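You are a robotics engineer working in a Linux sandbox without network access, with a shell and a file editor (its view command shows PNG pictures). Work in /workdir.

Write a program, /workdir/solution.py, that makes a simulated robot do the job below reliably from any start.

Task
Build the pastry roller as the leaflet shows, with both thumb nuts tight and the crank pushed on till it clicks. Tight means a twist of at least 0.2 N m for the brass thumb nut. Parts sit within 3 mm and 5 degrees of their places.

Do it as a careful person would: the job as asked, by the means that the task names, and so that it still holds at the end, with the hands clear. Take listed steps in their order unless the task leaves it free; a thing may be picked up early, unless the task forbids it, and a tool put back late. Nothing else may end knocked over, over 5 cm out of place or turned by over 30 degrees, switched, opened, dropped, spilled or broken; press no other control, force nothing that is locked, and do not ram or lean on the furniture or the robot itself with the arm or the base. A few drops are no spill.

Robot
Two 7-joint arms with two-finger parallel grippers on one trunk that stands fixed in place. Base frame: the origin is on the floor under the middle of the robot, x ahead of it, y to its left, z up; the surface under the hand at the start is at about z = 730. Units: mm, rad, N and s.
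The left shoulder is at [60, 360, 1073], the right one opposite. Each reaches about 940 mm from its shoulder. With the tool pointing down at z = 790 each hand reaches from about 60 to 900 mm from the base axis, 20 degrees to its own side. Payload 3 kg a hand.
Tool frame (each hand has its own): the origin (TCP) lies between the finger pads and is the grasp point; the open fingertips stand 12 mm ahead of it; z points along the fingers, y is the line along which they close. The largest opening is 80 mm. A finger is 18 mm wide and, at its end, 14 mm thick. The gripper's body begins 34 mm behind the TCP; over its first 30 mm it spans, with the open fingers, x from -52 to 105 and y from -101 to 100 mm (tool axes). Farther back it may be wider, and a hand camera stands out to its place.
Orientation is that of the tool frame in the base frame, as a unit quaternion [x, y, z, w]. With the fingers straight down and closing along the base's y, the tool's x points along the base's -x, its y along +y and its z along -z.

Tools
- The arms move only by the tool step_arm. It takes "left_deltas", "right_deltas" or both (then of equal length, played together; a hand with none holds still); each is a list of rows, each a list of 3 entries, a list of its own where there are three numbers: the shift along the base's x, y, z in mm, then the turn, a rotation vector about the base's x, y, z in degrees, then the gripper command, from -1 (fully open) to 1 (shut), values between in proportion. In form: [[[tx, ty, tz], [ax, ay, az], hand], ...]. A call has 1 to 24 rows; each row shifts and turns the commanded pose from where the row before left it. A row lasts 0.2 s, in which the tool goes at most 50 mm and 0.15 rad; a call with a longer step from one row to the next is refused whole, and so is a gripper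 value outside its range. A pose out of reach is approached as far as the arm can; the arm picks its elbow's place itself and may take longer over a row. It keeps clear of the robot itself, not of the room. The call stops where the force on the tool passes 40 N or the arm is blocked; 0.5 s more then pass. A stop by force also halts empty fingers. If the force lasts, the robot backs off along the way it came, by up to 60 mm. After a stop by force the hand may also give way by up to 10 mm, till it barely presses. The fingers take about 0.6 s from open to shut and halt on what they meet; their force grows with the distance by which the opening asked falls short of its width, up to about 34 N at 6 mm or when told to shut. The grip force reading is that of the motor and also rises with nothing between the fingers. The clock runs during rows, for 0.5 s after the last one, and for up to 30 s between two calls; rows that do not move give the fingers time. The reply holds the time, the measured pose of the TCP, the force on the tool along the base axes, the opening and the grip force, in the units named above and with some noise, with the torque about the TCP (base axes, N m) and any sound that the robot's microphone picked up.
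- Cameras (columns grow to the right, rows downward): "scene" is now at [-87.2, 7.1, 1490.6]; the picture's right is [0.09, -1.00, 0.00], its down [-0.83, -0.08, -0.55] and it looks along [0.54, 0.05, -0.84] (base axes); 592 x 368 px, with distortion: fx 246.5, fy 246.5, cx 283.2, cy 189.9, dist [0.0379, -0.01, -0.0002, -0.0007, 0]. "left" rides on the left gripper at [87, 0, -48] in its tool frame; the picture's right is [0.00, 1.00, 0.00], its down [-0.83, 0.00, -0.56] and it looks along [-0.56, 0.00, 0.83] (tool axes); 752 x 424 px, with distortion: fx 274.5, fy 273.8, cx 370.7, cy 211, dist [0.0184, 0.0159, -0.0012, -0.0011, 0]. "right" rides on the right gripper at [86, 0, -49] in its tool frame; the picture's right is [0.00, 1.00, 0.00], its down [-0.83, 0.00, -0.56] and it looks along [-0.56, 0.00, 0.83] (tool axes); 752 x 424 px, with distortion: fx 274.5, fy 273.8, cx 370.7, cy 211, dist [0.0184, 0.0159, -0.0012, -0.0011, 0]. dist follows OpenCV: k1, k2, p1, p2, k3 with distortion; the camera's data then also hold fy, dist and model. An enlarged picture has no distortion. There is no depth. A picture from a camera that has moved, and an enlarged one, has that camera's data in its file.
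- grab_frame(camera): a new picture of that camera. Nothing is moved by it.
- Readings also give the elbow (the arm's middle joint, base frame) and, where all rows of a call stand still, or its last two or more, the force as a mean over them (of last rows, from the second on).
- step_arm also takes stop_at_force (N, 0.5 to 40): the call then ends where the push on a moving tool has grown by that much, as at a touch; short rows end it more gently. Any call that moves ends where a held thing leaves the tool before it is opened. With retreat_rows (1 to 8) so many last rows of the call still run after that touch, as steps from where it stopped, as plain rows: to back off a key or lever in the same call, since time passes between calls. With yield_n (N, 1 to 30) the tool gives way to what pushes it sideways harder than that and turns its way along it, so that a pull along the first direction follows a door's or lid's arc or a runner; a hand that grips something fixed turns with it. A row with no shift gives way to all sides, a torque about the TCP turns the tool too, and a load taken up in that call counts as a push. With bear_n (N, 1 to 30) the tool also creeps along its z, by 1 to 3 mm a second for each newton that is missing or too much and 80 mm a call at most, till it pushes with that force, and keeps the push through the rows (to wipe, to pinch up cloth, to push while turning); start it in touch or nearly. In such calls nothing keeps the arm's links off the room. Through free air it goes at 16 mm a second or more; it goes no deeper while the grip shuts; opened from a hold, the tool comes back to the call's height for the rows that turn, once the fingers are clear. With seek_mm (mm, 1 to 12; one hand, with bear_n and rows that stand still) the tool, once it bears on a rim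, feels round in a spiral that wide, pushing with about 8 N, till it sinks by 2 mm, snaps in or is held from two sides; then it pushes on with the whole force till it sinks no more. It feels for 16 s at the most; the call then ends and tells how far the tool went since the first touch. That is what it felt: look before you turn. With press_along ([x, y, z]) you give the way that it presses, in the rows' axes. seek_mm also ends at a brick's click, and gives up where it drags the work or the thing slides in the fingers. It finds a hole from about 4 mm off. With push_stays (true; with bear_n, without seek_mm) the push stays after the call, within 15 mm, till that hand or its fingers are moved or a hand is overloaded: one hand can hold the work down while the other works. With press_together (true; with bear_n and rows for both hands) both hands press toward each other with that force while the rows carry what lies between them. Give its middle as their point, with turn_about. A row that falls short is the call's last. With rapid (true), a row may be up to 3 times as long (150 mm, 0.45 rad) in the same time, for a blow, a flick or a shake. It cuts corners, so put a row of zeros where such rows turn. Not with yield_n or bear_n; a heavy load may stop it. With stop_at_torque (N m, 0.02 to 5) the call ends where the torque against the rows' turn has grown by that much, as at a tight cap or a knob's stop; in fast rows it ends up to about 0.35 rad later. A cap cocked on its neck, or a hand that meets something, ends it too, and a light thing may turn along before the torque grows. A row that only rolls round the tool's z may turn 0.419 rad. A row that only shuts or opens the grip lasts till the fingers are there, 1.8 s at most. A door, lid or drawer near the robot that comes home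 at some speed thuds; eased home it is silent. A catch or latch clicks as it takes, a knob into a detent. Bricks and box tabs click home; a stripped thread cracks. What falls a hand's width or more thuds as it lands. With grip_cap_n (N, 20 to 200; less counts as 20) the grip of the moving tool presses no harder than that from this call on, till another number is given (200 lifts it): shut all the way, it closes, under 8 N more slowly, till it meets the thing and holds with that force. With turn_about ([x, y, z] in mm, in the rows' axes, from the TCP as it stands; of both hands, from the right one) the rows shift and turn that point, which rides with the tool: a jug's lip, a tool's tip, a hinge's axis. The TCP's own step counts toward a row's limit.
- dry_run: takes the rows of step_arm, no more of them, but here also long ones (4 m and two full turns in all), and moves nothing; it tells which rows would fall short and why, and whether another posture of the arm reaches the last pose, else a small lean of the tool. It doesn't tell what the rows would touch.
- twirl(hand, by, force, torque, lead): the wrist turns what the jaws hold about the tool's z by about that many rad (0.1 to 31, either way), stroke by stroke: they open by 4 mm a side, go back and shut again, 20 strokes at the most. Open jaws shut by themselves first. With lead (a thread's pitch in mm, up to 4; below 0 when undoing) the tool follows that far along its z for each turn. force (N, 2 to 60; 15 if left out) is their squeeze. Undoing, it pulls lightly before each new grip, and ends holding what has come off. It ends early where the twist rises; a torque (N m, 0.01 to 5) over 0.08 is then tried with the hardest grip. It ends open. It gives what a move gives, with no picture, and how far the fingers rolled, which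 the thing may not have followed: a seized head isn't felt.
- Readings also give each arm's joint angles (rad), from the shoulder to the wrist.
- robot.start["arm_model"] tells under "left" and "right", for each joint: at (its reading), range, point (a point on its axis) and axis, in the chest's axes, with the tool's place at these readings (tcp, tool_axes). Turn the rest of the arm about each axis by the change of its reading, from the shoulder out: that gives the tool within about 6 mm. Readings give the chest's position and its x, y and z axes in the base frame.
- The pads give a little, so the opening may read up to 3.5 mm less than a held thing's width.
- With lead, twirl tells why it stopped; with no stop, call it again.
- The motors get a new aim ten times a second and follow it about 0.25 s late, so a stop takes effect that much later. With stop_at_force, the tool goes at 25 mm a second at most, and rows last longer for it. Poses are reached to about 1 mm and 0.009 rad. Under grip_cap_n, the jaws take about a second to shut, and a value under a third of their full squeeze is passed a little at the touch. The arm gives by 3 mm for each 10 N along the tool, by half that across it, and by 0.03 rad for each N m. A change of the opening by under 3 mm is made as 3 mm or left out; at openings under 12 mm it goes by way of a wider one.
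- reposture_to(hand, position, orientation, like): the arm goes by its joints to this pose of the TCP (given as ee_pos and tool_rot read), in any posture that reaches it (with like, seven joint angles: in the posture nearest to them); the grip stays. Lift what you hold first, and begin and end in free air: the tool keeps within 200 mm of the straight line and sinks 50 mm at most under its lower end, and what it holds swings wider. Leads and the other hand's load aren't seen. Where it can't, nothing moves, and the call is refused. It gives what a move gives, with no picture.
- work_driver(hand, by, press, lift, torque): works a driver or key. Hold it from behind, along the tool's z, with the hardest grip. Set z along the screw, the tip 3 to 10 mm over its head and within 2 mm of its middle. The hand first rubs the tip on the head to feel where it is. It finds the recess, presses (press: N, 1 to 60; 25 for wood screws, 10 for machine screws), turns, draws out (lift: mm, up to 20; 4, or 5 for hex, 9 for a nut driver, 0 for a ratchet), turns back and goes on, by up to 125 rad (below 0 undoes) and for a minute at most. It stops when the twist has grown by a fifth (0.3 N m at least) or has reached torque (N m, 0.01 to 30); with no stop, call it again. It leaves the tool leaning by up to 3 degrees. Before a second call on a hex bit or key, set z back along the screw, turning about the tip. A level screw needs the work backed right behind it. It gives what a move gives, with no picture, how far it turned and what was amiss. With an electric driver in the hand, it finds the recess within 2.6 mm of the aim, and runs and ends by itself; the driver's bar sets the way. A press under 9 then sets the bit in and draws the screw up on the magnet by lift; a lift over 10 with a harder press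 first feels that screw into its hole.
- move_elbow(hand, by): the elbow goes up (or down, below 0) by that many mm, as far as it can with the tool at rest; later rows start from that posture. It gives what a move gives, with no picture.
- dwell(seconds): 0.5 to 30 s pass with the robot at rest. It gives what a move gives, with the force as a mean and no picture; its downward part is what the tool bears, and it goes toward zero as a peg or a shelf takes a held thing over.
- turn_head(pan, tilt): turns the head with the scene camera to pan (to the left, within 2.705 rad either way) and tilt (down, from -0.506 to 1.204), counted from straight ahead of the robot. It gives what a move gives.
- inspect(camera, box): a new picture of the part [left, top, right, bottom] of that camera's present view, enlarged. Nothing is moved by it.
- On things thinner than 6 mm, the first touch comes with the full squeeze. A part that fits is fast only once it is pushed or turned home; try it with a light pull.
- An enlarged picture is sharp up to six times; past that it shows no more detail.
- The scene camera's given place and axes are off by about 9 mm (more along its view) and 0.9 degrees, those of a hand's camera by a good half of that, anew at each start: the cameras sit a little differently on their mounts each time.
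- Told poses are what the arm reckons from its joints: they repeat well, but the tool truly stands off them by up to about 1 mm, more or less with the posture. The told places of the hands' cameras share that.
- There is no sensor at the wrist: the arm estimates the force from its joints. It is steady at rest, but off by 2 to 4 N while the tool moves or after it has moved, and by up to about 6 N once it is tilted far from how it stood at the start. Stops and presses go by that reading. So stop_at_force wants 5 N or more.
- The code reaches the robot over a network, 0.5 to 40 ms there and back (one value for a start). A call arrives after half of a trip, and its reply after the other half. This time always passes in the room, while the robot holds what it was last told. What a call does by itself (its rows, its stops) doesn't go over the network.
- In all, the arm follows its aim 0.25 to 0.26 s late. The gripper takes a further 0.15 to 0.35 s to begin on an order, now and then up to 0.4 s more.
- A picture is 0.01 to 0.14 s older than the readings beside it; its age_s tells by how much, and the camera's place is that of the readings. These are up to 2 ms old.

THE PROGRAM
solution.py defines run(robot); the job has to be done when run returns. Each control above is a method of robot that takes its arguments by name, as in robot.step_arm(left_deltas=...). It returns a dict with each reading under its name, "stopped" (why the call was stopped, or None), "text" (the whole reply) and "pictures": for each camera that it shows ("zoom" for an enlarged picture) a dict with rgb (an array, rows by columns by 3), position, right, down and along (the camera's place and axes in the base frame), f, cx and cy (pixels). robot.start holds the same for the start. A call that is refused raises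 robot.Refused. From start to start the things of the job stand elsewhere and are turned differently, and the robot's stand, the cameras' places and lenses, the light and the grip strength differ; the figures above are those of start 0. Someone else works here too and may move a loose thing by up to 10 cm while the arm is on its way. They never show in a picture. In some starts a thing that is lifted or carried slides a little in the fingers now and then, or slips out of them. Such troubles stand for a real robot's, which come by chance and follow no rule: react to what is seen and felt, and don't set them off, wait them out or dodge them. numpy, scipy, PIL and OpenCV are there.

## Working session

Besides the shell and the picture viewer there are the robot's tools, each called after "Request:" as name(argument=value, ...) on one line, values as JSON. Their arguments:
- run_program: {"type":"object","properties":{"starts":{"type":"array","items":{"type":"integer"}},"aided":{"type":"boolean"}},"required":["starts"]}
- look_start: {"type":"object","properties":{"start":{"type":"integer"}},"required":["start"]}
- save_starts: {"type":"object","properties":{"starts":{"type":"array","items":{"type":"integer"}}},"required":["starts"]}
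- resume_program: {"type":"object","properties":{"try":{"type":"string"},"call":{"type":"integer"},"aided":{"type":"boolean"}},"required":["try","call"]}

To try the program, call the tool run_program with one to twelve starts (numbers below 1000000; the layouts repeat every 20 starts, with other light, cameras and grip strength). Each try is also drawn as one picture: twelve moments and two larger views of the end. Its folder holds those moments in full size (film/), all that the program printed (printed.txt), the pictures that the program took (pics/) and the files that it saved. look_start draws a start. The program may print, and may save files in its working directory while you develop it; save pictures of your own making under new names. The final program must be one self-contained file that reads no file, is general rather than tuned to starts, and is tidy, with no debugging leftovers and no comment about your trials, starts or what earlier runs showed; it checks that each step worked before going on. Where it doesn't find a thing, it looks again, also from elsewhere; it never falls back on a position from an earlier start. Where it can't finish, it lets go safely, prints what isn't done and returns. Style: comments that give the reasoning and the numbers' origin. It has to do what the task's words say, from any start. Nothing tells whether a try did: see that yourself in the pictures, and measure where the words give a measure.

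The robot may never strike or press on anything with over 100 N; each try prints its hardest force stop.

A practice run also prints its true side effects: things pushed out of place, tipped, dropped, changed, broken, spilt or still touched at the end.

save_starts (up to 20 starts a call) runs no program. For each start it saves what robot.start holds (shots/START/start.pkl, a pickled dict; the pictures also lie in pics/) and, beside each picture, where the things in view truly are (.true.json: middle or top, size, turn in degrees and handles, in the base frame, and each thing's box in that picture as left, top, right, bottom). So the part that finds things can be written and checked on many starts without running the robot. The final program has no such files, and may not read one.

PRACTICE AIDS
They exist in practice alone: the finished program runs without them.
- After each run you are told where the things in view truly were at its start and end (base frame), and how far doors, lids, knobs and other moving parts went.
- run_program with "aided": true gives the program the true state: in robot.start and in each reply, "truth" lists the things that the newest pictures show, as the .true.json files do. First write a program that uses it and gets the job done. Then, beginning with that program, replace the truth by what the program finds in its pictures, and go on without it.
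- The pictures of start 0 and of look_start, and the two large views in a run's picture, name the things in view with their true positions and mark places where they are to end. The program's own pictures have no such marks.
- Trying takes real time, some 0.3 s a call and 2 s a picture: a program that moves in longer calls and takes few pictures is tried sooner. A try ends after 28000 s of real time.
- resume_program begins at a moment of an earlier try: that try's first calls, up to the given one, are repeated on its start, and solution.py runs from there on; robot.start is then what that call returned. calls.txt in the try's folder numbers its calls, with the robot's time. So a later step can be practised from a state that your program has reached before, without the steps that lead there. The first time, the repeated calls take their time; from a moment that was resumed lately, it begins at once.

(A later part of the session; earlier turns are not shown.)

```bash
cd /workdir; cat src/10_geometry.py; cat src/30_fit.py
```

```text
import itertools
import math

import cv2
import numpy as np
from scipy.spatial.transform import Rotation

# ---------------------------------------------------------------- frames

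X, Y, Z = np.eye(3)


def unit(v):
    return v / np.linalg.norm(v, axis=-1, keepdims=True)


def spin(rotvec):
    return cv2.Rodrigues(np.asarray(rotvec, float))[0]


def turn(axis, degrees):
    return spin(np.asarray(axis) * math.radians(degrees))


def rotvec(R):
    return Rotation.from_matrix(R).as_rotvec()


def angle(a, b):
    """Degrees between two directions."""
    return math.degrees(math.atan2(np.linalg.norm(np.cross(a, b)), np.dot(a, b)))


def frame(p=(0, 0, 0), R=np.eye(3)):
    T = np.eye(4)
    T[:3, :3], T[:3, 3] = R, p
    return T


def inverse(T):
    return frame(-T[:3, :3].T @ T[:3, 3], T[:3, :3].T)


def carry(T, points):
    return np.asarray(points, float) @ T[:3, :3].T + T[:3, 3]


def shifted(T, by):
    return frame(T[:3, 3] + by, T[:3, :3])


def heading(v):
    return math.degrees(math.atan2(v[1], v[0]))


def span(a, b, step):
    """Evenly spaced values from a to b, both ends included, at most a step apart."""
    return np.linspace(a, b, max(2, math.ceil(np.linalg.norm(np.subtract(b, a)) / step) + 1))


# ---------------------------------------------------------------- solids


class Box:
    def __init__(self, x, y, z):
        self.low, self.high = np.array([x, y, z], float).T

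    def distance(self, p):
        d = np.abs(p - (self.low + self.high) / 2) - (self.high - self.low) / 2
        return np.linalg.norm(np.maximum(d, 0), axis=-1) + np.minimum(d.max(-1), 0)

    def hides(self, p, ray):
        """Whether the solid lies between each point p and p + ray."""
        ray = np.where(np.abs(ray) < 1e-9, 1e-9, ray)
        a, b = (self.low + 0.1 - p) / ray, (self.high - 0.1 - p) / ray
        return np.maximum(np.minimum(a, b).max(1), 0) < np.minimum(np.maximum(a, b).min(1), 1)

    def corners(self):
        return np.array(list(itertools.product(*zip(self.low, self.high))))

    def edges(self, step):
        return [line(a, b, step) for a, b in itertools.combinations(self.corners(), 2) if np.count_nonzero(a - b) == 1]

    def skin(self, step):
        grid = np.array(list(itertools.product(*(span(a, b, step) for a, b in zip(self.low, self.high)))))
        return grid[self.distance(grid) > -1e-6]


class Cylinder:
    """Runs along coordinate axis number k, through the point at, from ends[0] to ends[1]."""

    def __init__(self, k, at, radius, ends):
        self.k, self.radius, self.ends = k, radius, sorted(ends)
        self.axis = np.eye(3)[k]
        self.at = np.array(at, float) * (1 - self.axis)

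    def distance(self, p):
        d = np.stack([np.linalg.norm((p - self.at) * (1 - self.axis), axis=-1) - self.radius,
                      np.maximum(self.ends[0] - p[..., self.k], p[..., self.k] - self.ends[1])], -1)
        return np.linalg.norm(np.maximum(d, 0), axis=-1) + np.minimum(d.max(-1), 0)

    def hides(self, p, ray):
        o, d = (p - self.at) * (1 - self.axis), ray * (1 - self.axis)
        a, b = (d * d).sum(1) + 1e-9, (o * d).sum(1)
        root = np.sqrt(np.maximum(b * b - a * ((o * o).sum(1) - (self.radius - 0.1) ** 2), 0))
        along = np.where(np.abs(ray[:, self.k]) < 1e-9, 1e-9, ray[:, self.k])
        s, t = (self.ends[0] + 0.1 - p[:, self.k]) / along, (self.ends[1] - 0.1 - p[:, self.k]) / along
        enter = np.maximum(np.maximum((-b - root) / a, np.minimum(s, t)), 0)
        return enter < np.minimum(np.minimum((root - b) / a, np.maximum(s, t)), 1)

    def rim(self, where, step, radius=None):
        return circle(self.at + where * self.axis, self.k, radius or self.radius, step)

    def edges(self, step):
        return [self.rim(end, step) for end in self.ends]

    def outline(self, eye, step):
        """The two lines along which the eye sees the round side end."""
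        out = (eye - self.at) * (1 - self.axis)
        cos = self.radius / max(np.linalg.norm(out), self.radius + 1e-6)
        out = unit(out + 1e-9 * (1 - self.axis))
        feet = [self.at + self.radius * (cos * out + s * math.sqrt(1 - cos ** 2) * np.cross(self.axis, out)) for s in (-1, 1)]
        return [line(f + self.ends[0] * self.axis, f + self.ends[1] * self.axis, step) for f in feet]

    def skin(self, step):
        return np.vstack([self.rim(where, step)[:, :3] for where in span(*self.ends, step)])


def line(a, b, step):
    """Rows of point and tangent along a straight edge."""
    a, b = np.array(a, float), np.array(b, float)
    n = max(1, round(np.linalg.norm(b - a) / step))
    return np.hstack([a + np.outer((np.arange(n) + 0.5) / n, b - a), np.tile(unit(b - a), (n, 1))])


def circle(centre, k, radius, step):
    u, v = np.eye(3)[(k + 1) % 3], np.eye(3)[(k + 2) % 3]
    t = np.linspace(0, 2 * np.pi, 4 * max(3, round(np.pi * radius / step / 2)), endpoint=False)[:, None]
    return np.hstack([centre + radius * (np.cos(t) * u + np.sin(t) * v), np.cos(t) * v - np.sin(t) * u])


class Shape:
    """Solids less cuts, with the edges that a camera sees of them; marks are further edges."""

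    def __init__(self, solids, cuts=(), marks=(), step=2.0):
        self.solids, self.cuts, self.step = list(solids), list(cuts), step
        sharp = np.vstack([e for s in self.solids + self.cuts for e in s.edges(step)])
        self.sharp = np.vstack([sharp[np.abs(self.distance(sharp[:, :3])) < 0.05], *marks])
        self.skin = np.vstack([s.skin(max(5.0, 1.5 * step)) for s in self.solids])
        self.radius = np.linalg.norm(self.skin, axis=1).max()

    def distance(self, p):
        d = np.min([s.distance(p) for s in self.solids], 0)
        return np.max([d] + [-c.distance(p) for c in self.cuts], 0)

    def hides(self, p, eye):
        return np.any([s.hides(p, eye - p) for s in self.solids], 0)

    def seen_from(self, eye):
        round_sides = [e for s in self.solids if isinstance(s, Cylinder) for e in s.outline(eye, self.step)]
        edges = np.vstack([self.sharp, *round_sides])
        return edges[~self.hides(edges[:, :3], eye)]

# ---------------------------------------------------------------- pictures and edge fitting


class View:
    """One undistorted picture, with the camera's pose as told and the mount that corrects it."""

    def __init__(self, picture, mount, blockers=()):
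        self.rgb = picture["rgb"].astype(np.float32)
        self.f, self.centre = picture["f"], np.array([picture["cx"], picture["cy"]])
        axes = np.column_stack([picture["right"], picture["down"], picture["along"]])
        self.told = frame(picture["position"], Rotation.from_matrix(axes).as_matrix())
        self.mount, self.blockers, self.blurs = mount, list(blockers), {}
        self.size = np.array(self.rgb.shape[1::-1])

    @property
    def pose(self):
        return self.told @ self.mount

    def project(self, points):
        p = carry(inverse(self.pose), points)
        return self.centre + self.f * p[..., :2] / np.maximum(p[..., 2:], 1.0)

    def inside(self, uv, margin=2):
        return np.all((uv > margin) & (uv < self.size - 1 - margin), -1)

    def on_plane(self, uv, z):
        pose = self.pose
        uv = np.asarray(uv, float)
        ray = np.concatenate([(uv - self.centre) / self.f, np.ones_like(uv[..., :1])], -1) @ pose[:3, :3].T
        return pose[:3, 3] + ray * (z - pose[2, 3]) / np.minimum(ray[..., 2:], -1e-3)

    def scale(self, point):
        """Pixels per mm at a point."""
        return self.f / max(carry(inverse(self.pose), point)[2], 1.0)

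    def blurred(self, sigma):
        """Square-root brightness, which evens out the grain and shows the edges of dark parts."""
        level = max(0, round(2 * math.log2(max(sigma, 0.1) / 0.8)))
        if level not in self.blurs:
            self.blurs[level] = cv2.GaussianBlur(np.sqrt(self.rgb + 8), (0, 0), 0.8 * 2 ** (level / 2))
        return self.blurs[level], 0.8 * 2 ** (level / 2)

    def hidden(self, points, others=()):
        eye = self.pose[:3, 3]
        out = np.zeros(len(points), bool)
        for shape, T in self.blockers + list(others):
            back = inverse(T)
            out |= shape.hides(carry(back, points), carry(back, eye))
        return out

    def edges_of(self, shape, T, others=()):
        """The shape's visible edge points, their pixels and the edge's normals in the picture."""
        edges = shape.seen_from(carry(inverse(T), self.pose[:3, 3]))
        points = carry(T, edges[:, :3])
        uv = self.project(points)
        along = self.project(points + 0.1 * edges[:, 3:] @ T[:3, :3].T) - uv
        keep = self.inside(uv) & (np.linalg.norm(along, axis=1) > 0.02 * self.scale(T[:3, 3]))
        keep[keep] = ~self.hidden(points[keep], others)
        return points[keep], uv[keep], unit(along[keep])[:, ::-1] * [1, -1]


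def sample(image, uv):
    uv = uv.astype(np.float32)
    return cv2.remap(image, uv[..., 0], uv[..., 1], cv2.INTER_LINEAR, borderMode=cv2.BORDER_REPLICATE)


class Match:
    """For each visible edge point of a shape, the picture's edge within reach mm of it."""

    def __init__(self, view, shape, T, reach, others=()):
        points, uv, self.normal = view.edges_of(shape, T, others)
        self.view, self.local = view, carry(inverse(T), points)
        self.reach = max(reach * view.scale(T[:3, 3]), 2.0)
        self.found, self.weight, self.miss = uv, np.zeros(len(uv)), np.zeros(len(uv))
        if not len(uv):
            return
        image, sigma = view.blurred(self.reach / 6)
        offsets = np.linspace(-1.25, 1.25, 31) * self.reach
        across = uv[:, None] + offsets[None, :, None] * self.normal[:, None]
        along = 1.5 * sigma * self.normal[:, None, ::-1] * [1, -1]
        rows = [sample(image, across + k * along) for k in (-1, 0, 1)]
        # Slopes are scaled to the height of the step behind them; change along the edge counts against it.
        slope = np.linalg.norm(np.gradient(sum(rows) / 3, offsets, axis=1), axis=2) * 2.5 * sigma
        askew = np.linalg.norm(rows[2] - rows[0], axis=2) / 3 * 2.5
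        slope = np.maximum(slope - 0.5 * askew, 0)
        peak = (slope[:, 1:-1] >= slope[:, :-2]) & (slope[:, 1:-1] > slope[:, 2:])
        strength = slope[:, 1:-1] ** 2 / (slope[:, 1:-1] ** 2 + 0.6 ** 2)
        merit = peak * strength * slope[:, 1:-1] ** 0.3 * np.exp(-(offsets[1:-1] / self.reach) ** 2)
        i, k = np.arange(len(uv)), merit.argmax(1) + 1
        a, b, c = slope[i, k - 1], slope[i, k], slope[i, k + 1]
        self.miss = offsets[k] + (offsets[1] - offsets[0]) * np.clip((a - c) / (2 * (a - 2 * b + c) - 1e-9), -1, 1)
        self.found = uv + self.miss[:, None] * self.normal
        self.weight = (peak * strength)[i, k - 1]

    def support(self):
        """Per point, how well an edge of the picture lies right on it."""
        return self.weight * np.exp(-(2 * self.miss / self.reach) ** 2)

    def equations(self, T):
        """Weighted misses in mm, and their change with the thing's pose and with the camera's mount."""
        pose, f = self.view.pose, self.view.f
        points = carry(T, self.local)
        p = carry(inverse(pose), points)
        miss = ((self.found - self.view.centre - f * p[:, :2] / p[:, 2:]) * self.normal).sum(1)
        weight = np.sqrt(self.weight) / (1 + (3 * miss / self.reach) ** 2)
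        g = np.column_stack([self.normal, -(self.normal * p[:, :2]).sum(1) / p[:, 2]]) * weight[:, None]
        world = g @ pose[:3, :3].T
        return (weight * miss * p[:, 2] / f, np.hstack([world, np.cross(points - T[:3, 3], world)]),
                -np.hstack([g, np.cross(p, g)]))


def nudged(T, step):
    return frame(T[:3, 3] + step[:3], spin(step[3:6]) @ T[:3, :3])


def gap_between(T, other):
    return np.r_[other[:3, 3] - T[:3, 3], rotvec(other[:3, :3] @ T[:3, :3].T)]


def fit(shape, T, views, reaches, trust, others=(), axes=np.eye(3)):
    """Pull a pose onto the pictures' edges. trust is how far, in mm and degrees about the given
    axes, the first pose may be off. Returns the pose and the share of its edges that are there."""
    first = T
    # Neighbouring edge points err together, so each counts as if it were 1 mm off.
    hold = np.diag(1 / (np.array(trust) * np.repeat([1, np.pi / 180], 3))) @ np.kron(np.eye(2), axes.T)
    for reach in reaches:
        matches = [Match(view, shape, T, reach, others) for view in views]
        for _ in range(4):
            parts = [m.equations(T) for m in matches]
            J = np.vstack([p[1] for p in parts] + [hold])
            miss = np.concatenate([p[0] for p in parts] + [hold @ gap_between(T, first)])
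            T = nudged(T, np.linalg.solve(J.T @ J, J.T @ miss))
    return T, support(shape, T, views, others)


def support(shape, T, views, others=(), reach=1.0):
    found = np.concatenate([Match(view, shape, T, reach, others).support() for view in views])
    return found.sum() / (len(found) + 10)
```

```bash
cd /workdir; cat solution.py; cat runs/010_start0/printed.txt | head -80; ls runs/010_start0 runs/010_start0/pics
```

```text
import numpy as np, pickle, math
from scipy.spatial.transform import Rotation as Rot
def Rz(a): return Rot.from_euler('z',a,degrees=True).as_matrix()
def Ry(a): return Rot.from_euler('y',a,degrees=True).as_matrix()
def Rx(a): return Rot.from_euler('x',a,degrees=True).as_matrix()
DOWN=np.diag([-1.,1,-1])
CAM=np.array([87,0,-48.]); AL=np.array([-0.563,0,0.8265])
def O(yaw=0,lean=0,side=0): return Rz(yaw)@Ry(lean)@Rx(side)@DOWN
def brief(r): return {k:v for k,v in r.items() if k not in ('pictures','truth','text') and not any(w in k for w in ('chest','head pan','elbow','joint','ee_pos','tool_rot'))}
class B:
    def __init__(s,robot):
        s.r=robot; s.last=robot.start; s.grip={'left':-1,'right':-1}; s.log=[]; s.pics=[]; s.v=False
    def pose(s,h):
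        return np.array(s.last[h+'_ee_pos']),Rot.from_quat(s.last[h+'_tool_rot']).as_matrix()
    def move(s,h,p,R=None,grip=None,step=40,**kw):
        p0,R0=s.pose(h); q0=s.last[h+'_joint angles']
        if R is None: R=R0
        if grip is not None: s.grip[h]=grip
        rv=Rot.from_matrix(R@R0.T).as_rotvec(); d=np.array(p)-p0
        n=int(max(1,math.ceil(np.linalg.norm(d)/step),math.ceil(np.linalg.norm(rv)/0.14)))
        rows=[[(d/n).tolist(),np.degrees(rv/n).tolist(),s.grip[h]]]*n
        for i in range(0,n,24):
            s.last=s.r.step_arm(**{h+'_deltas':rows[i:i+24]},**kw)
            if s.last['stopped']: print('STOP',s.last['stopped']); break
        p1,R1=s.pose(h)
        s.log.append(dict(h=h,q0=q0,p0=p0,R0=R0,p=np.array(p,float),R=R,n=n,q1=s.last[h+'_joint angles'],p1=p1,R1=R1,el=s.last[h+'_elbow']))
        if s.v or np.linalg.norm(p1-p)>3: print('move',h,np.round(p,1),'err',np.round(p1-p,1),np.round(np.degrees(Rot.from_matrix(R1@R.T).as_rotvec()),2),s.last[h+'_ft_force'],s.last[h+'_width'],[(k,v) for k,v in s.last.items() if 'reach' in k or 'sound' in k])
        return s.last
    def aim(s,h,t,R,dist):
        p=np.array(t)-R@(CAM+AL*dist)
        s.move(h,p,R)
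    def zoom(s,h,z,c=(370.7,211),tag=''):
        w,hh=376/z,212/z; c=(min(max(c[0],w),752-w),min(max(c[1],hh),424-hh))
        pic=s.r.inspect(camera=h,box=[c[0]-w,c[1]-hh,c[0]+w,c[1]+hh])['pictures']['zoom']
        pic.update(hand=h,tag=tag,tcp=s.pose(h)); s.pics.append(pic)
        return pic
    def save(s): pickle.dump(dict(log=s.log,pics=s.pics,start={k:v for k,v in s.r.start.items()}),open('data.pkl','wb'))
def say(tag,r,h):
    print(tag,r[h+'_ee_pos'],'F',r[h+'_ft_force'],'w',r[h+'_width'],r[h+'_gripper_force'],{k:v for k,v in brief(r).items() if not k.startswith(('left_','right_','clock')) and v is not None})
def grip(b,h,w):
    b.grip[h]=1-w/40 if w>0 else 1
    b.last=b.r.step_arm(**{h+'_deltas':[[[0,0,0],[0,0,0],b.grip[h]]]}); say('grip',b.last,h)
def pick(b,h,p,yaw,w,lean=0):
    b.move(h,[p[0],p[1],930],O(yaw,lean),grip=1-w/40); b.move(h,[p[0],p[1],p[2]+40]); b.move(h,p,step=15); grip(b,h,0)
    b.zoom(h,1,tag='gripped')
    b.move(h,[p[0],p[1],930]); b.zoom(h,2,(370,320),tag='held')
def put(b,h,xy,z0,z1,yaw,w,lean=0):
    b.move(h,[xy[0],xy[1],930],O(yaw,lean)); b.move(h,[xy[0],xy[1],z0],O(yaw,lean));b.move(h,[xy[0],xy[1],z0],O(yaw,lean)); b.zoom(h,2,(370,290),tag='hover')
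    b.move(h,[xy[0],xy[1],z1],O(yaw,lean),step=5,stop_at_force=12); say('down',b.last,h)
    grip(b,h,w); b.move(h,[xy[0],xy[1],930]); say('up',b.last,h); b.zoom(h,1.3,tag='after')
def run(robot):
    b=B(robot); h='right'; b.grip[h]=0.0
    b.move(h,[445,-13,950],O(0),grip=-1)
    b.last=robot.reposture_to(hand='left',position=[400,400,1050],orientation=[0,1,0,0],like=[0.08,-0.64,-0.2,2.72,-0.13,1.05,0])
    for lean,g in((0,0),(0,1),(20,0),(-20,0),(45,0)):
        b.move(h,[450,-230,850],O(0,lean),grip=g); b.move(h,[450,-230,760],O(0,lean)); b.move(h,[450,-230,740],O(0,lean),step=2,stop_at_force=6); print(lean,g,b.last['right_ee_pos'],b.last['right_ft_force'])
    b.move(h,[450,-230,850],O(0,0))
    b.move(h,[400,-264,900],O(45)); 
    R=O(90,-15)
    p=np.array([294.4,-264.8,754.5])
    r=robot.dry_run(right_deltas=[[(p+[0,0,60]-b.pose(h)[0]).tolist(),np.degrees(Rot.from_matrix(R@b.pose(h)[1].T).as_rotvec()).tolist(),0],[[0,0,-60],[0,0,0],0]]); print(r['text'])
    # bring it nearer first
    b.move(h,[348,-304,900],O(90,0),grip=0)
    b.move(h,[348,-304,790]); b.move(h,[348,-304,754],step=10); say('at',b.last,h); grip(b,h,0); b.move(h,[348,-304,790]); b.move(h,[448,-304,790]); b.move(h,[448,-304,754.5],step=10); grip(b,h,40); b.move(h,[448,-304,820])
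    p[0]+=100
    b.move(h,p+[0,0,50],R); b.move(h,p,R,step=10); say('at',b.last,h); b.zoom(h,1,tag='held'); grip(b,h,0); b.move(h,p+[0,0,50],R); b.zoom(h,1,tag='held')
    x=424.5; y=-46-0.9-6; z=828.5
    b.move(h,[x,y-40,850],R);  b.move(h,[x,y-8,z],R); b.zoom(h,1,tag='hover')
    for k in [0,4,8,12]+list(range(15,32,2)):
        b.move(h,[x,y+k,z],R); say(k,b.last,h)
        if k in(12,19): b.zoom(h,1.5,(370,250),tag='in')
        if abs(b.last[h+'_ft_force'][1])>32 or 'click' in b.last['text'] or b.last['stopped']: break
    b.zoom(h,1.5,(370,250),tag='in')
    if 'click' in b.last['text']:
      grip(b,h,50); b.zoom(h,1,tag='rel'); b.move(h,[x,y-60,900],R); b.last=robot.dwell(seconds=3); say('dw',b.last,h); b.zoom(h,1,tag='rel')
    b.save()
STOP stopped in row 7 (right hand): the force on the tool changed by as much as was asked; the commanded pose now lies on the row's line, as far along as the tool got
move right [ 450 -230  740] err [-0.2 -0.6 10.4] [-0.11 -0.34  0.11] [-0.8, 0.1, 2.9] 39.7 []
0 0 [449.8, -230.6, 750.4] [-0.8, 0.1, 2.9]
STOP stopped in row 7 (right hand): the force on the tool changed by as much as was asked; the commanded pose now lies on the row's line, as far along as the tool got
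move right [ 450 -230  740] err [-0.6  0.1 10.3] [-0.11  0.11  0.  ] [-0.1, 0.8, 0.0] 0.0 []
0 1 [449.4, -229.9, 750.3] [-0.1, 0.8, 0.0]
STOP stopped in row 6 (right hand): the force on the tool changed by as much as was asked; the commanded pose now lies on the row's line, as far along as the tool got
move right [ 450 -230  740] err [ 0.1  0.1 12.7] [ 0.02 -0.08  0.11] [0.6, 0.6, 1.5] 40.0 []
20 0 [450.1, -229.9, 752.7] [0.6, 0.6, 1.5]
STOP stopped in row 7 (right hand): the force on the tool changed by as much as was asked; the commanded pose now lies on the row's line, as far along as the tool got
move right [ 450 -230  740] err [ 0.4 -0.2 12.5] [0.11 0.19 0.02] [-0.9, 1.6, 1.4] 40.0 []
-20 0 [450.4, -230.2, 752.5] [-0.9, 1.6, 1.4]
STOP stopped in row 6 (right hand): the force on the tool changed by as much as was asked; the commanded pose now lies on the row's line, as far along as the tool got
move right [ 450 -230  740] err [-0.4  0.7 13.2] [-0.11  0.03  0.04] [-1.2, -0.8, 3.2] 40.0 []
45 0 [449.6, -229.3, 753.2] [-1.2, -0.8, 3.2]
every row is in reach
at [347.8, -304.2, 754.4] F [-0.3, 2.3, 2.3] w 40.0 0.0 {}
grip [347.9, -304.0, 754.4] F [-0.1, 2.5, 2.4] w 20.8 34.6 {}
STOP stopped in row 1 (right hand): the held thing left the tool; the commanded pose is now the measured one
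grip [448.2, -304.5, 754.3] F [-1.1, 2.4, 0.0] w 40.0 0.0 {}
at [394.4, -265.0, 754.7] F [-0.7, 1.8, 1.4] w 40.0 0.1 {}
grip [394.5, -264.8, 754.6] F [-0.5, 1.6, 1.4] w 0.0 26.3 {}
move right [424.5 -52.9 828.5] err [ 0.2 -3.7 -0.5] [-0.22  0.01 -0.08] [-0.4, -9.6, -0.7] 0.0 []
0 [424.7, -56.6, 828.0] F [-0.4, -9.6, -0.7] w 0.0 26.5 {}
move right [424.5 -48.9 828.5] err [ 0.5 -7.4 -0.2] [-0.7   0.05 -0.4 ] [-1.9, -25.0, -0.7] 0.0 []
4 [425.0, -56.3, 828.3] F [-1.9, -25.0, -0.7] w 0.0 26.4 {}
8 [424.2, -42.1, 828.2] F [0.2, -18.8, -1.4] w 0.0 26.8 {}
12 [424.7, -42.0, 828.5] F [0.2, -20.6, -3.4] w 0.0 26.2 {}
15 [423.9, -35.6, 828.4] F [-0.1, -16.7, -2.6] w 0.0 26.3 {}
17 [424.3, -35.6, 828.7] F [-1.7, -17.4, -1.4] w 0.0 27.2 {}
19 [424.3, -35.3, 828.4] F [-1.8, -20.4, -3.1] w 0.0 26.1 {}
21 [426.3, -34.1, 828.6] F [-0.6, -24.6, -4.1] w 0.0 26.0 {}
move right [424.5 -29.9 828.5] err [-0.8  3.9  0.3] [ 0.61 -0.03  0.24] [1.2, -16.0, -2.0] 0.0 []
23 [423.7, -26.0, 828.8] F [1.2, -16.0, -2.0] w 0.0 26.6 {}
25 [423.9, -26.0, 828.5] F [-0.3, -11.3, -2.1] w 0.0 26.2 {}
27 [424.0, -25.9, 828.5] F [-0.3, -11.3, -2.1] w 0.0 26.4 {}
29 [424.5, -25.9, 828.0] F [-4.1, -16.4, -2.5] w 0.0 26.0 {}
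move right [424.5 -21.9 828.5] err [ 0.1 -3.8 -0.4] [-0.22  0.17 -0.06] [-4.9, -23.3, -2.3] 0.0 []
31 [424.6, -25.7, 828.1] F [-4.9, -23.3, -2.3] w 0.0 26.4 {}
runs/010_start0:
calls.txt
data.pkl
film
film.png
pics
printed.txt
solution.py

runs/010_start0/pics:
213_zoom.json
213_zoom.png
247_zoom.json
247_zoom.png
250_zoom.json
250_zoom.png
253_zoom.json
253_zoom.png
258_zoom.json
258_zoom.png
262_zoom.json
262_zoom.png
270_zoom.json
270_zoom.png
```

```bash
cd /workdir; cat dev/mont.py; python dev/mont.py 2 1500 /tmp/m.png runs/010_start0/pics/2*_zoom.png; cat runs/010_start0/calls.txt | sed -n 175,215p | cut -c1-200
```

```text
import sys
from PIL import Image, ImageDraw
# usage: mont.py cols width out files...
cols=int(sys.argv[1]); w=int(sys.argv[2]); out=sys.argv[3]; fs=sys.argv[4:]
ims=[Image.open(f).convert('RGB') for f in fs]
h=max(int(i.height*w/i.width) for i in ims)
W=Image.new('RGB',(cols*w,h*((len(ims)+cols-1)//cols)))
for k,(f,i) in enumerate(zip(fs,ims)):
    i=i.resize((w,int(i.height*w/i.width)),Image.LANCZOS)
    d=ImageDraw.Draw(i); t='/'.join(f.split('/')[-3::2]) if f.count('/')>1 else f
    d.rectangle([0,0,6*len(t)+4,12],fill=(0,0,0)); d.text((2,0),t,fill=(255,255,0))
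    W.paste(i,((k%cols)*w,(k//cols)*h))
W.save(out)
175 363.0 s inspect
176 375.1 s twirl
177 375.1 s inspect
178 376.6 s step_arm
179 379.7 s reposture_to
180 382.2 s step_arm
181 384.1 s step_arm
182 386.2 s step_arm
183 387.3 s step_arm
184 388.4 s step_arm
185 390.3 s step_arm
186 391.7 s step_arm
187 392.8 s step_arm
188 394.5 s step_arm
189 396.5 s step_arm
190 397.7 s step_arm
191 399.5 s step_arm
192 403.1 s step_arm
193 405.0 s step_arm
194 406.8 s step_arm
195 409.3 s step_arm
196 411.1 s step_arm
197 411.1 s dry_run
198 412.9 s step_arm
199 415.9 s step_arm
200 417.2 s step_arm
201 418.4 s step_arm
202 419.4 s step_arm
203 420.5 s step_arm
204 421.9 s step_arm
205 423.0 s step_arm
206 424.7 s step_arm
207 426.4 s step_arm
208 427.9 s step_arm
209 428.0 s inspect
210 429.3 s step_arm
211 430.3 s step_arm
212 430.3 s inspect
213 432.0 s step_arm
214 432.8 s step_arm
215 432.8 s inspect
```

View /tmp/m.png

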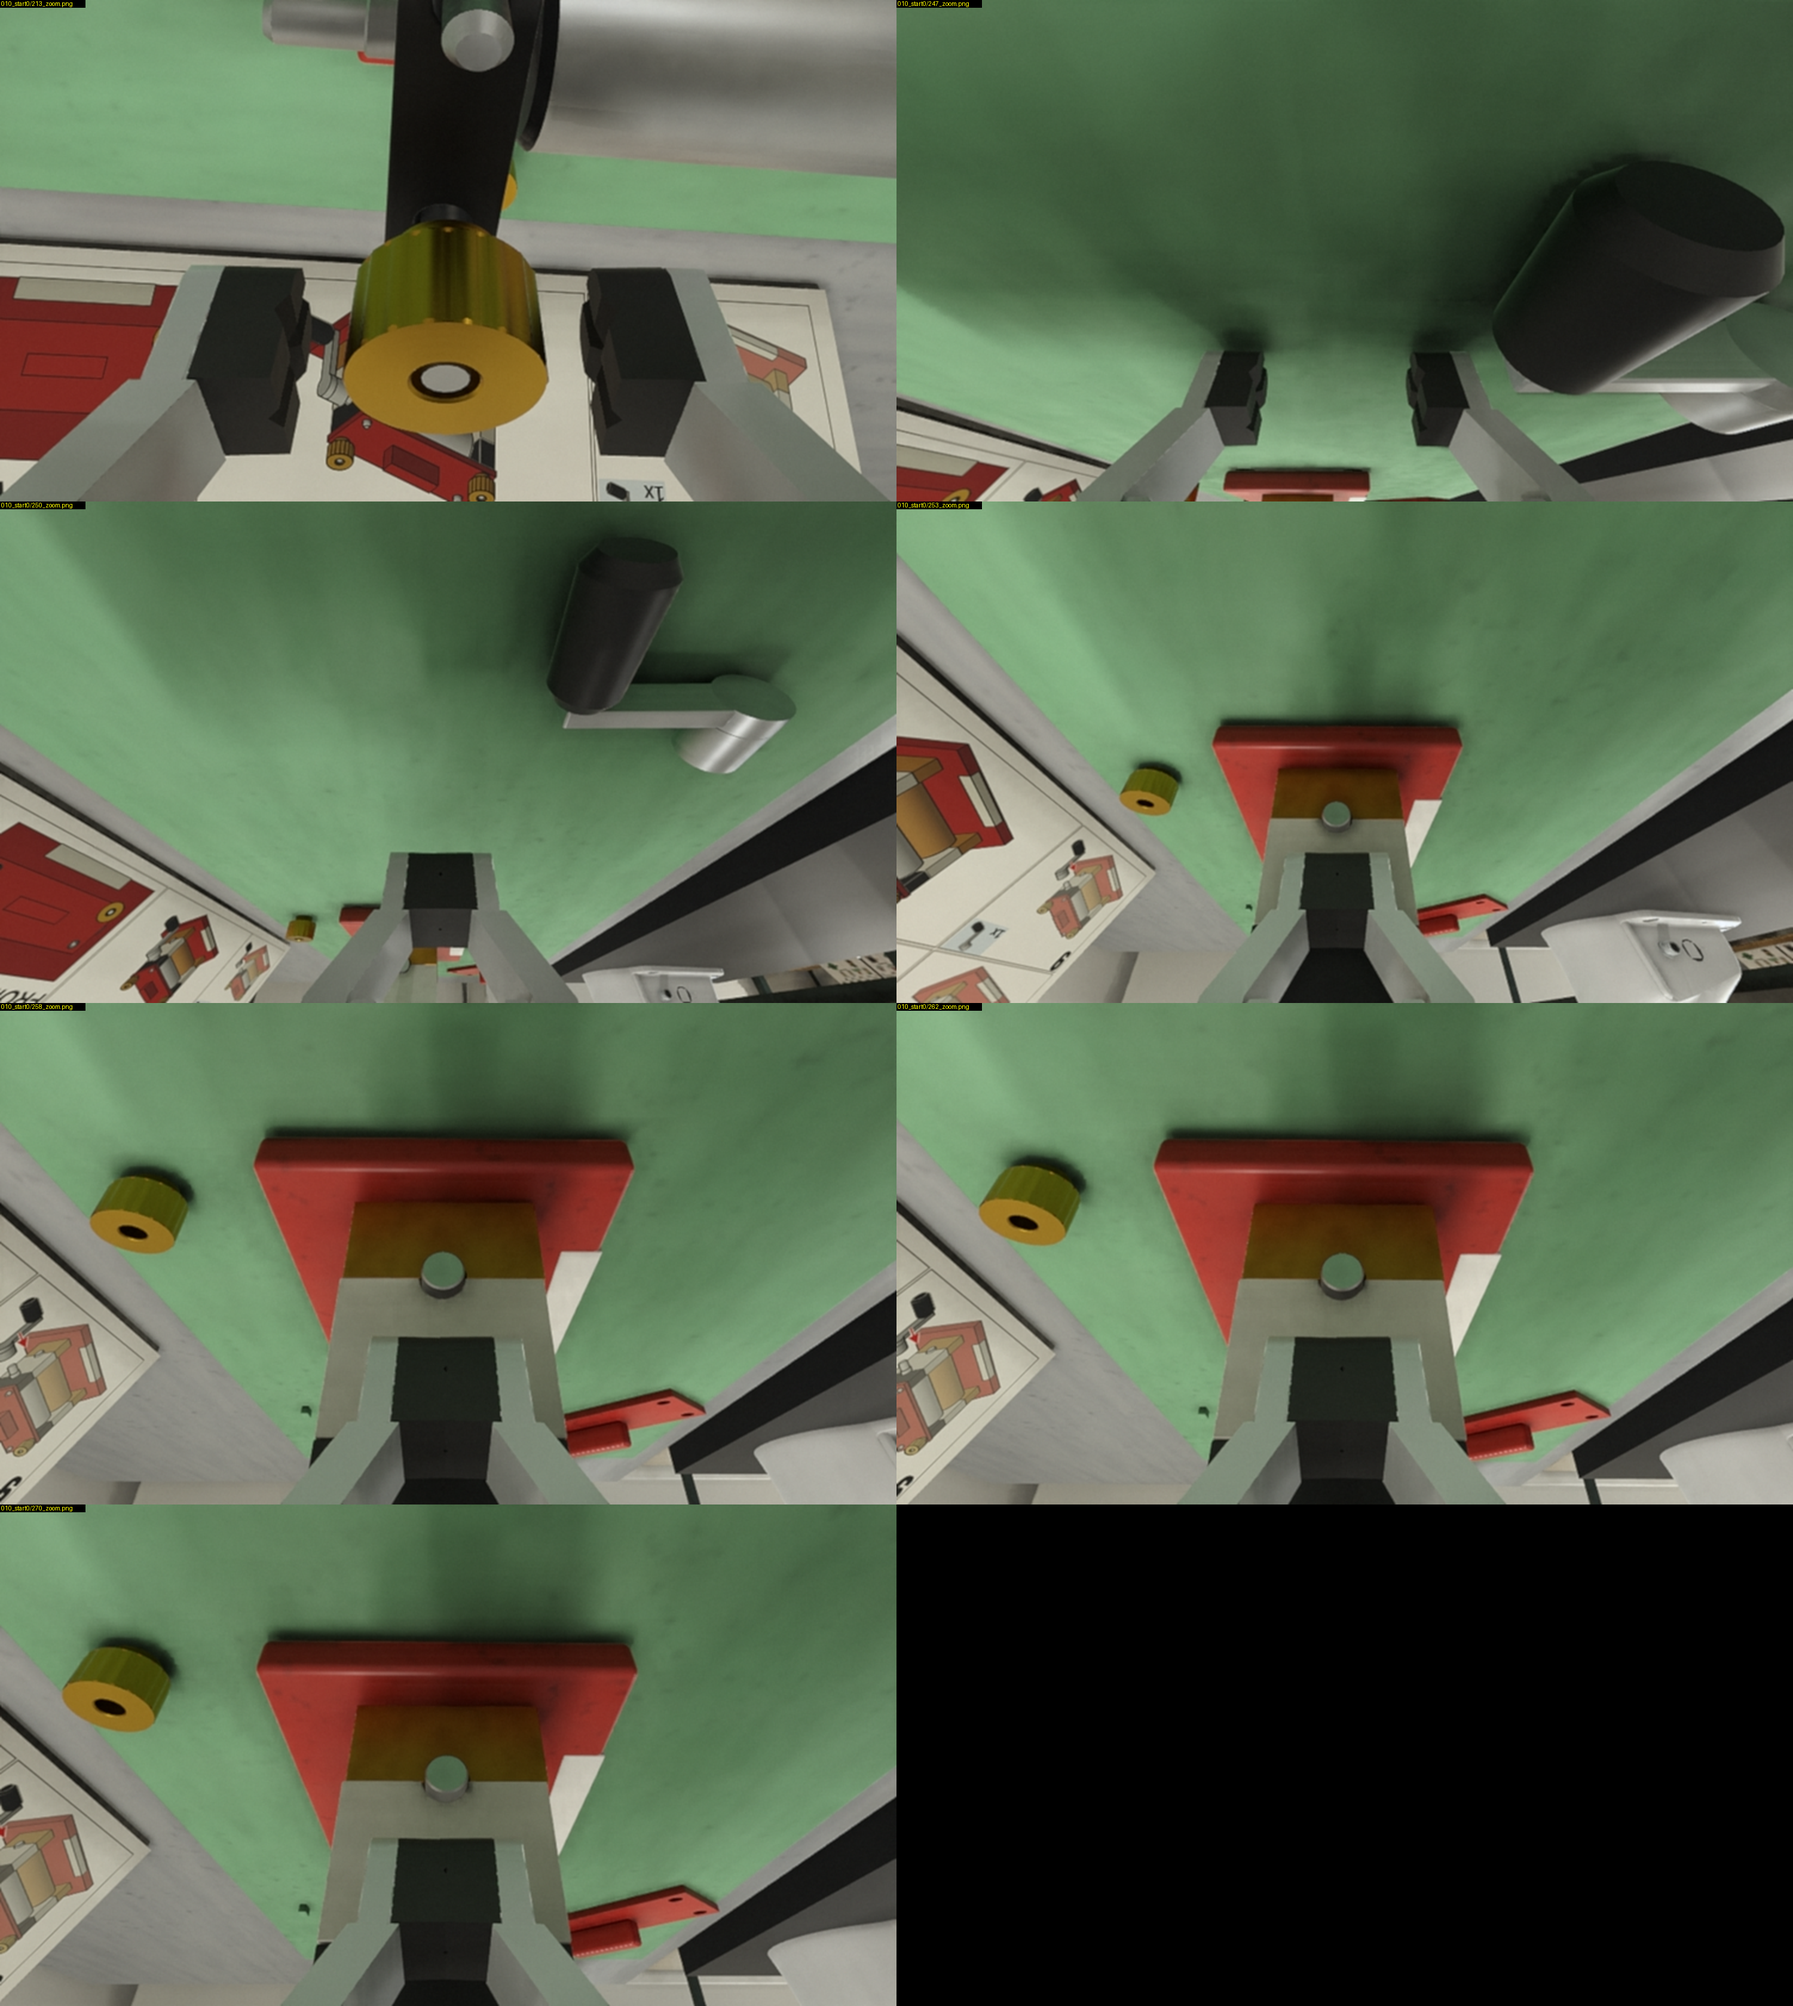

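View /workdir/runs/010_start0/film.png

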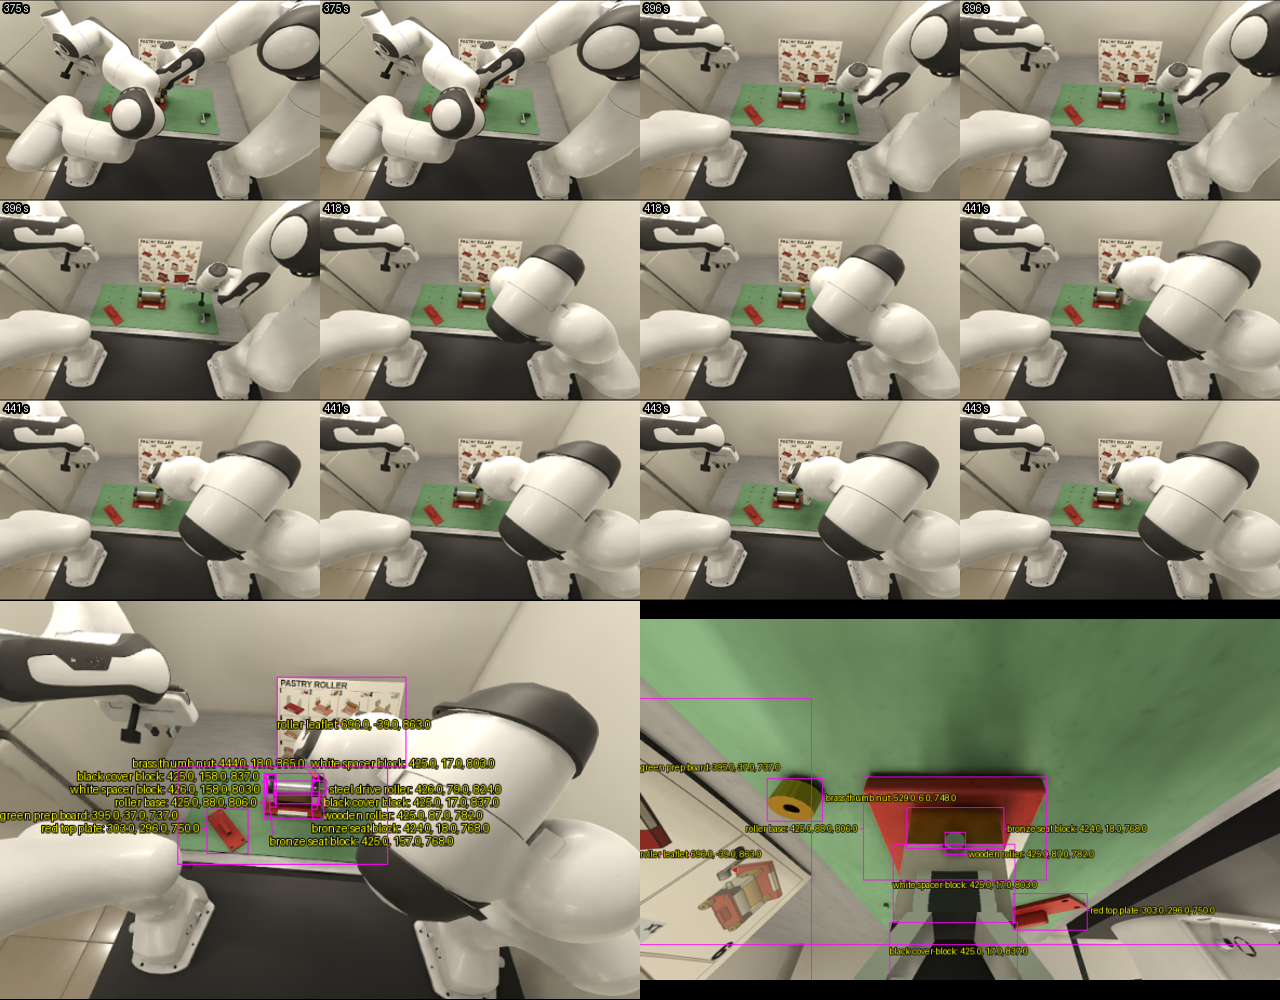

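```bash
cd /workdir; cat dev/util.py dev/ikfit.py dev/measure.py dev/shapes2.py; cat runs/010_start0/pics/250_zoom.json
```

```text
import json, numpy as np, cv2
from PIL import Image
def load(path):
    d=json.load(open(path.replace('.png','.json'))); d['rgb']=np.array(Image.open(path).convert('RGB'))
    for k in ('position','right','down','along'): d[k]=np.array(d[k],float)
    return d
def proj(d,P):
    P=np.atleast_2d(P)-d['position']; x=P@d['right']; y=P@d['down']; z=P@d['along']
    x=x/z;y=y/z
    if 'dist' in d:
        k1,k2,p1,p2,_=d['dist']; r=x*x+y*y; k=1+k1*r+k2*r*r
        x,y=x*k+2*p1*x*y+p2*(r+2*x*x),y*k+p1*(r+2*y*y)+2*p2*x*y
    return np.c_[d['cx']+d['f']*x,d['cy']+d.get('fy',d['f'])*y],z
def ray(d,u,v):
    K=np.array([[d['f'],0,d['cx']],[0,d.get('fy',d['f']),d['cy']],[0,0,1]])
    x,y=cv2.undistortPoints(np.array([[[u,v]]],float),K,np.array(d.get('dist',[0]*5),float))[0,0]
    return d['right']*x+d['down']*y+d['along']
def hit(d,u,v,z):
    r=ray(d,u,v); return d['position']+r*(z-d['position'][2])/r[2]
def ortho(d,x0,x1,y0,y1,z,s):
    X,Y=np.meshgrid(np.arange(x1,x0,-s),np.arange(y1,y0,-s),indexing='ij')
    uv,zz=proj(d,np.c_[X.ravel(),Y.ravel(),np.full(X.size,z)]); uv[zz<=0]=-9
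    uv=uv.reshape(X.shape+(2,)).astype(np.float32)
    return cv2.remap(d['rgb'],uv[...,0],uv[...,1],cv2.INTER_LINEAR)
import pickle, numpy as np
from scipy.spatial.transform import Rotation as Rot
D=pickle.load(open('runs/005_start0/data.pkl','rb'))
st=D['start']; np.set_printoptions(precision=2,suppress=True,linewidth=200)
class Arm:
    def __init__(s,m):
        s.at=np.array(m['at']); s.pt=np.array(m['point'])+[0,0,1073]; s.ax=np.array(m['axis']); s.ax/=np.linalg.norm(s.ax,axis=1)[:,None]
        s.tcp=np.array(m['tcp'])+[0,0,1073]; s.R=Rot.from_matrix(np.array(m['tool_axes']).T).as_matrix(); s.rng=np.array(m['range'])
    def fk(s,q):
        R=np.eye(3);t=np.zeros(3);P=[];A=[]
        for i in range(7):
            p=R@s.pt[i]+t;a=R@s.ax[i];P.append(p);A.append(a)
            Q=Rot.from_rotvec(a*(q[i]-s.at[i])).as_matrix(); R=Q@R; t=Q@(t-p)+p
        return R@s.tcp+t,R@s.R,np.array(P),np.array(A)
    def track(s,q,p,R,n=30):
        p0,R0,_,_=s.fk(q); rv=Rot.from_matrix(R@R0.T).as_rotvec(); q=np.array(q,float)
        for k in list(range(1,n+1))+[n]*2:
            pt=p0+(p-p0)*k/n; Rt=Rot.from_rotvec(rv*k/n).as_matrix()@R0
            pc,Rc,P,A=s.fk(q); J=np.vstack([np.cross(A,pc-P).T/1000,A.T])
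            q+=np.linalg.pinv(J)@np.r_[(pt-pc)/1000,Rot.from_matrix(Rt@Rc.T).as_rotvec()]
        return q
A={h:Arm(st['arm_model'][h]) for h in ('left','right')}
if __name__=='__main__':
  for l in D['log']:
    a=A[l['h']]; p,R,P,_=a.fk(l['q1']); q=a.track(l['q0'],l['p1'],l['R1'])
    print(l['h'][0],l['n'],l['p1'].round(),'fk',(p-l['p1']).round(1),np.array(l['q1']),'dq1,3',(np.array(l['q1'])-q)[[0,2]],'el',np.array(l['el']).round())
import pickle,sys
exec(open('src/10_geometry.py').read()); exec(open('src/30_fit.py').read())
from PIL import Image
np.set_printoptions(precision=2,suppress=True,linewidth=200)
D=pickle.load(open('runs/005_start0/data.pkl','rb'))
def base(L=95,W=58,H=12,a=20,b=72,r=4,zl=137,zs=127,rt=2.8,ch=1.8,lw=50,lx=43):
    solids=[Box((-W,W),(-L,L),(0,H))]; marks=[]
    for sx in (-1,1):
        for sy in (-1,1):
            top=zl if sx*sy<0 else zs
            c=Cylinder(2,(sx*a,sy*b,0),r,(H,top-ch)); solids.append(c); marks.append(c.rim(top,0.7,rt))
    marks+=[line((-lx,-lw,H+.3),(-lx,lw,H+.3),2),line((-lx,-lw,H+.3),(-W,-lw,H+.3),2),line((-lx,lw,H+.3),(-W,lw,H+.3),2)]
    return Shape(solids,marks=marks)
def draw(view,items,up=1):
    im=cv2.resize(view.rgb.astype(np.uint8),None,fx=up,fy=up,interpolation=cv2.INTER_CUBIC)
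    for s,T in items:
        _,uv,_=view.edges_of(s,T)
        for u,v in (uv+.5)*up-.5: cv2.circle(im,(int(u*16),int(v*16)),16,(0,0,255),-1,cv2.LINE_AA,4)
    return im
def calibrate(items,mount,reaches):
    # items: list of [shape,T,views]
    for reach in reaches:
        M=[[Match(v,s,T,reach) for v in vs] for s,T,vs in items]
        for _ in range(4):
            n=len(items)*6+6; H=np.eye(n)*1e-3; g=np.zeros(n)
            for i,(it,ms) in enumerate(zip(items,M)):
                for m in ms:
                    r,A,Bm=m.equations(it[1]); J=np.zeros((len(r),n)); J[:,6*i:6*i+6]=A; J[:,-6:]=Bm
                    H+=J.T@J; g+=J.T@r
            d=np.linalg.solve(H,g)
            for i,it in enumerate(items): it[1]=nudged(it[1],d[6*i:6*i+6])
            mount[:]=mount@frame(d[-6:-3],spin(d[-3:]))
mounts={'left':np.eye(4),'right':np.eye(4)}
V={}
for p in D['pics']: V.setdefault((p['hand'],p['tag']),[]).append(View(p,mounts[p['hand']]))
if __name__=='__main__':
  for h in ('right','left'):
    it=[base(),frame((425.5,57,738)),V[h,'base']]
    calibrate([it],mounts[h],[12,12,8,8,5,3,2,2,1.5,1,1])
    print(h,it[1][:3,3],np.degrees(rotvec(it[1][:3,:3])),'mount',mounts[h][:3,3],np.degrees(rotvec(mounts[h][:3,:3])),[round(support(it[0],it[1],[v]),2) for v in it[2]])
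    if h=='right':
        ims=[draw(v,[it[:2]]) for v in V[h,'base'][:2]+V[h,'base'][5:7]+V[h,'tips']]
        Image.fromarray(np.vstack([np.hstack(ims[i:i+2]) for i in (0,2,4)])).save('/tmp/a.png')
exec(open("dev/shapefit.py").read().rsplit("\nif __name__",1)[0])
for h,m in pickle.load(open('/tmp/mounts.pkl','rb')).items(): mounts[h][:]=m
def block(w=9,l=29,h=14,a=20,r=4.5,nr=6.3,nz=0,top=1,bot=0):
    cuts=[Cylinder(2,(0,s*a,0),r,(-h,h)) for s in (-1,1)]; marks=[]
    for s,on in ((1,top),(-1,bot)):
        if on:
            cuts.append(Cylinder(0,(0,0,s*(h-nz)),nr,(-w,w))); marks+=[line((-w,y,s*h),(w,y,s*h),1) for y in (-nr,nr)]
    return Shape([Box((-w,w),(-l,l),(-h,h))],cuts,marks,1.0)
def nut(R=13,top=10,z1=-4,rc=8,r=4.7):
    a=Cylinder(2,(0,0,0),R,(z1,top)); b=Cylinder(2,(0,0,0),rc,(-10,z1))
    return Shape([a,b],marks=[a.rim(top,1,r),b.rim(-10,1,r)],step=1.0)
def plate(L=81,W=29,t=5,rl=25,rw=6,top=24,r=5):
    return Shape([Box((-W,W),(-L,L),(0,t)),Box((-rw,rw),(-rl,rl),(t,top))],[Cylinder(2,(sx*20,sy*70,0),r,(0,t)) for sx in (-1,1) for sy in (-1,1)],step=1.5)
def roller(R=20,l=59,r=6,e=82.5,e2=82.5,e3=None,r3=5,l2=60,R2=19):
    s=[Cylinder(1,(0,0,0),R,(-l,l)),Cylinder(1,(0,0,0),r,(l2,e)),Cylinder(1,(0,0,0),r,(-e2,-l2))]
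    if e3: s.append(Cylinder(1,(0,0,0),r3,(-e3,-e2)))
    return Shape(s,marks=[],step=1.5)
def crank(R=11,hl=27,a0=19.5,a1=26.5,aw=7,al=58,hx=54,hr=10,h0=30,h1=63,r=5.2,rch=7.2):
    hub=Cylinder(1,(0,0,0),R,(-hl,0))
    return Shape([hub,Box((8,al),(-a1,-a0),(-aw,aw)),Cylinder(1,(hx,0,0),hr,(-h1,-h0))],marks=[hub.rim(0,1,rch),hub.rim(-2,1,r)],step=1.0)
def Tz(p,yaw): return frame(p,turn(Z,yaw))
jobs=[('right','bronze',block,dict(w=9,l=29,h=14,a=20,r=4.5,nr=6.3,nz=0),['w','h','a','r','nr','nz'],Tz((464,-395,744),107)),
('right','black',block,dict(w=9,l=29,h=13,a=20,r=4.5,nr=6.3,nz=0,top=0,bot=1),['w','h','a','r','nr'],Tz((534,-108,751),-175)),
('left','white',block,dict(w=9,l=29,h=21,a=20,r=4.5,nr=6.3,nz=0,top=1,bot=1),['w','h','a','r','nr','nz'],Tz((290,104,759),147)),
('right','nut',nut,dict(R=13,top=10,z1=-4,rc=8,r=4.7),['R','z1','rc','r'],Tz((336,-110,748),0)),
('left','plate',plate,dict(L=81,W=29,t=5,rl=25,rw=6,top=24,r=5),['L','W','t','rl','rw','top','r'],Tz((303,296,738),-45)),
('left','wood',roller,dict(R=20,l=59,r=6,e=82.5,e2=82.5,l2=60),['R','l','r','e','e2'],Tz((511,312,758),0)),
('left','steel',roller,dict(R=20,l=59,r=6,e=82.5,e2=87,e3=103.5,r3=5,l2=60),['R','l','r','e','e2','e3','r3'],Tz((421,311.5,758),0)),
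('right','crank',crank,dict(R=11,hl=27,a0=19.5,a1=26.5,aw=7,al=58,hx=54,hr=10,h0=30,h1=63,r=5.2,rch=7.2),['R','hl','a0','a1','aw','al','hx','hr','h0','h1','r','rch'],Tz((294.5,-258,749),0))]
ims=[]
for h,name,make,par,free,T in jobs:
    vs=V[h,name]; T,s=fit(make(**par),T,vs,[4,3,2,1.5],(2,2,2,1,1,2)); print(name,T[:3,3],round(s,2))
    par,Ts,T0=shapefit(make,par,free,vs,T,[3,3,2,2,2,1.5,1.5,1,1,1,.7,.7,.7],(0.5,0.1))
    k={'bronze':0,'nut':1,'crank':1}.get(name,0)
    ims.append(draw(vs[k],[(make(**par),Ts[k])]))
Image.fromarray(np.vstack([np.hstack(ims[i:i+2]) for i in (0,2,4,6)])).save('/tmp/a.png')
{"position": [393.9, -361.1, 829.5], "right": [-1.0, 0.0004, -0.0012], "down": [-0.0006, 0.6583, 0.7527], "along": [0.0011, 0.7527, -0.6583], "f": 275.9, "cx": 370.6, "cy": 208.7, "age_s": 0.029}
```

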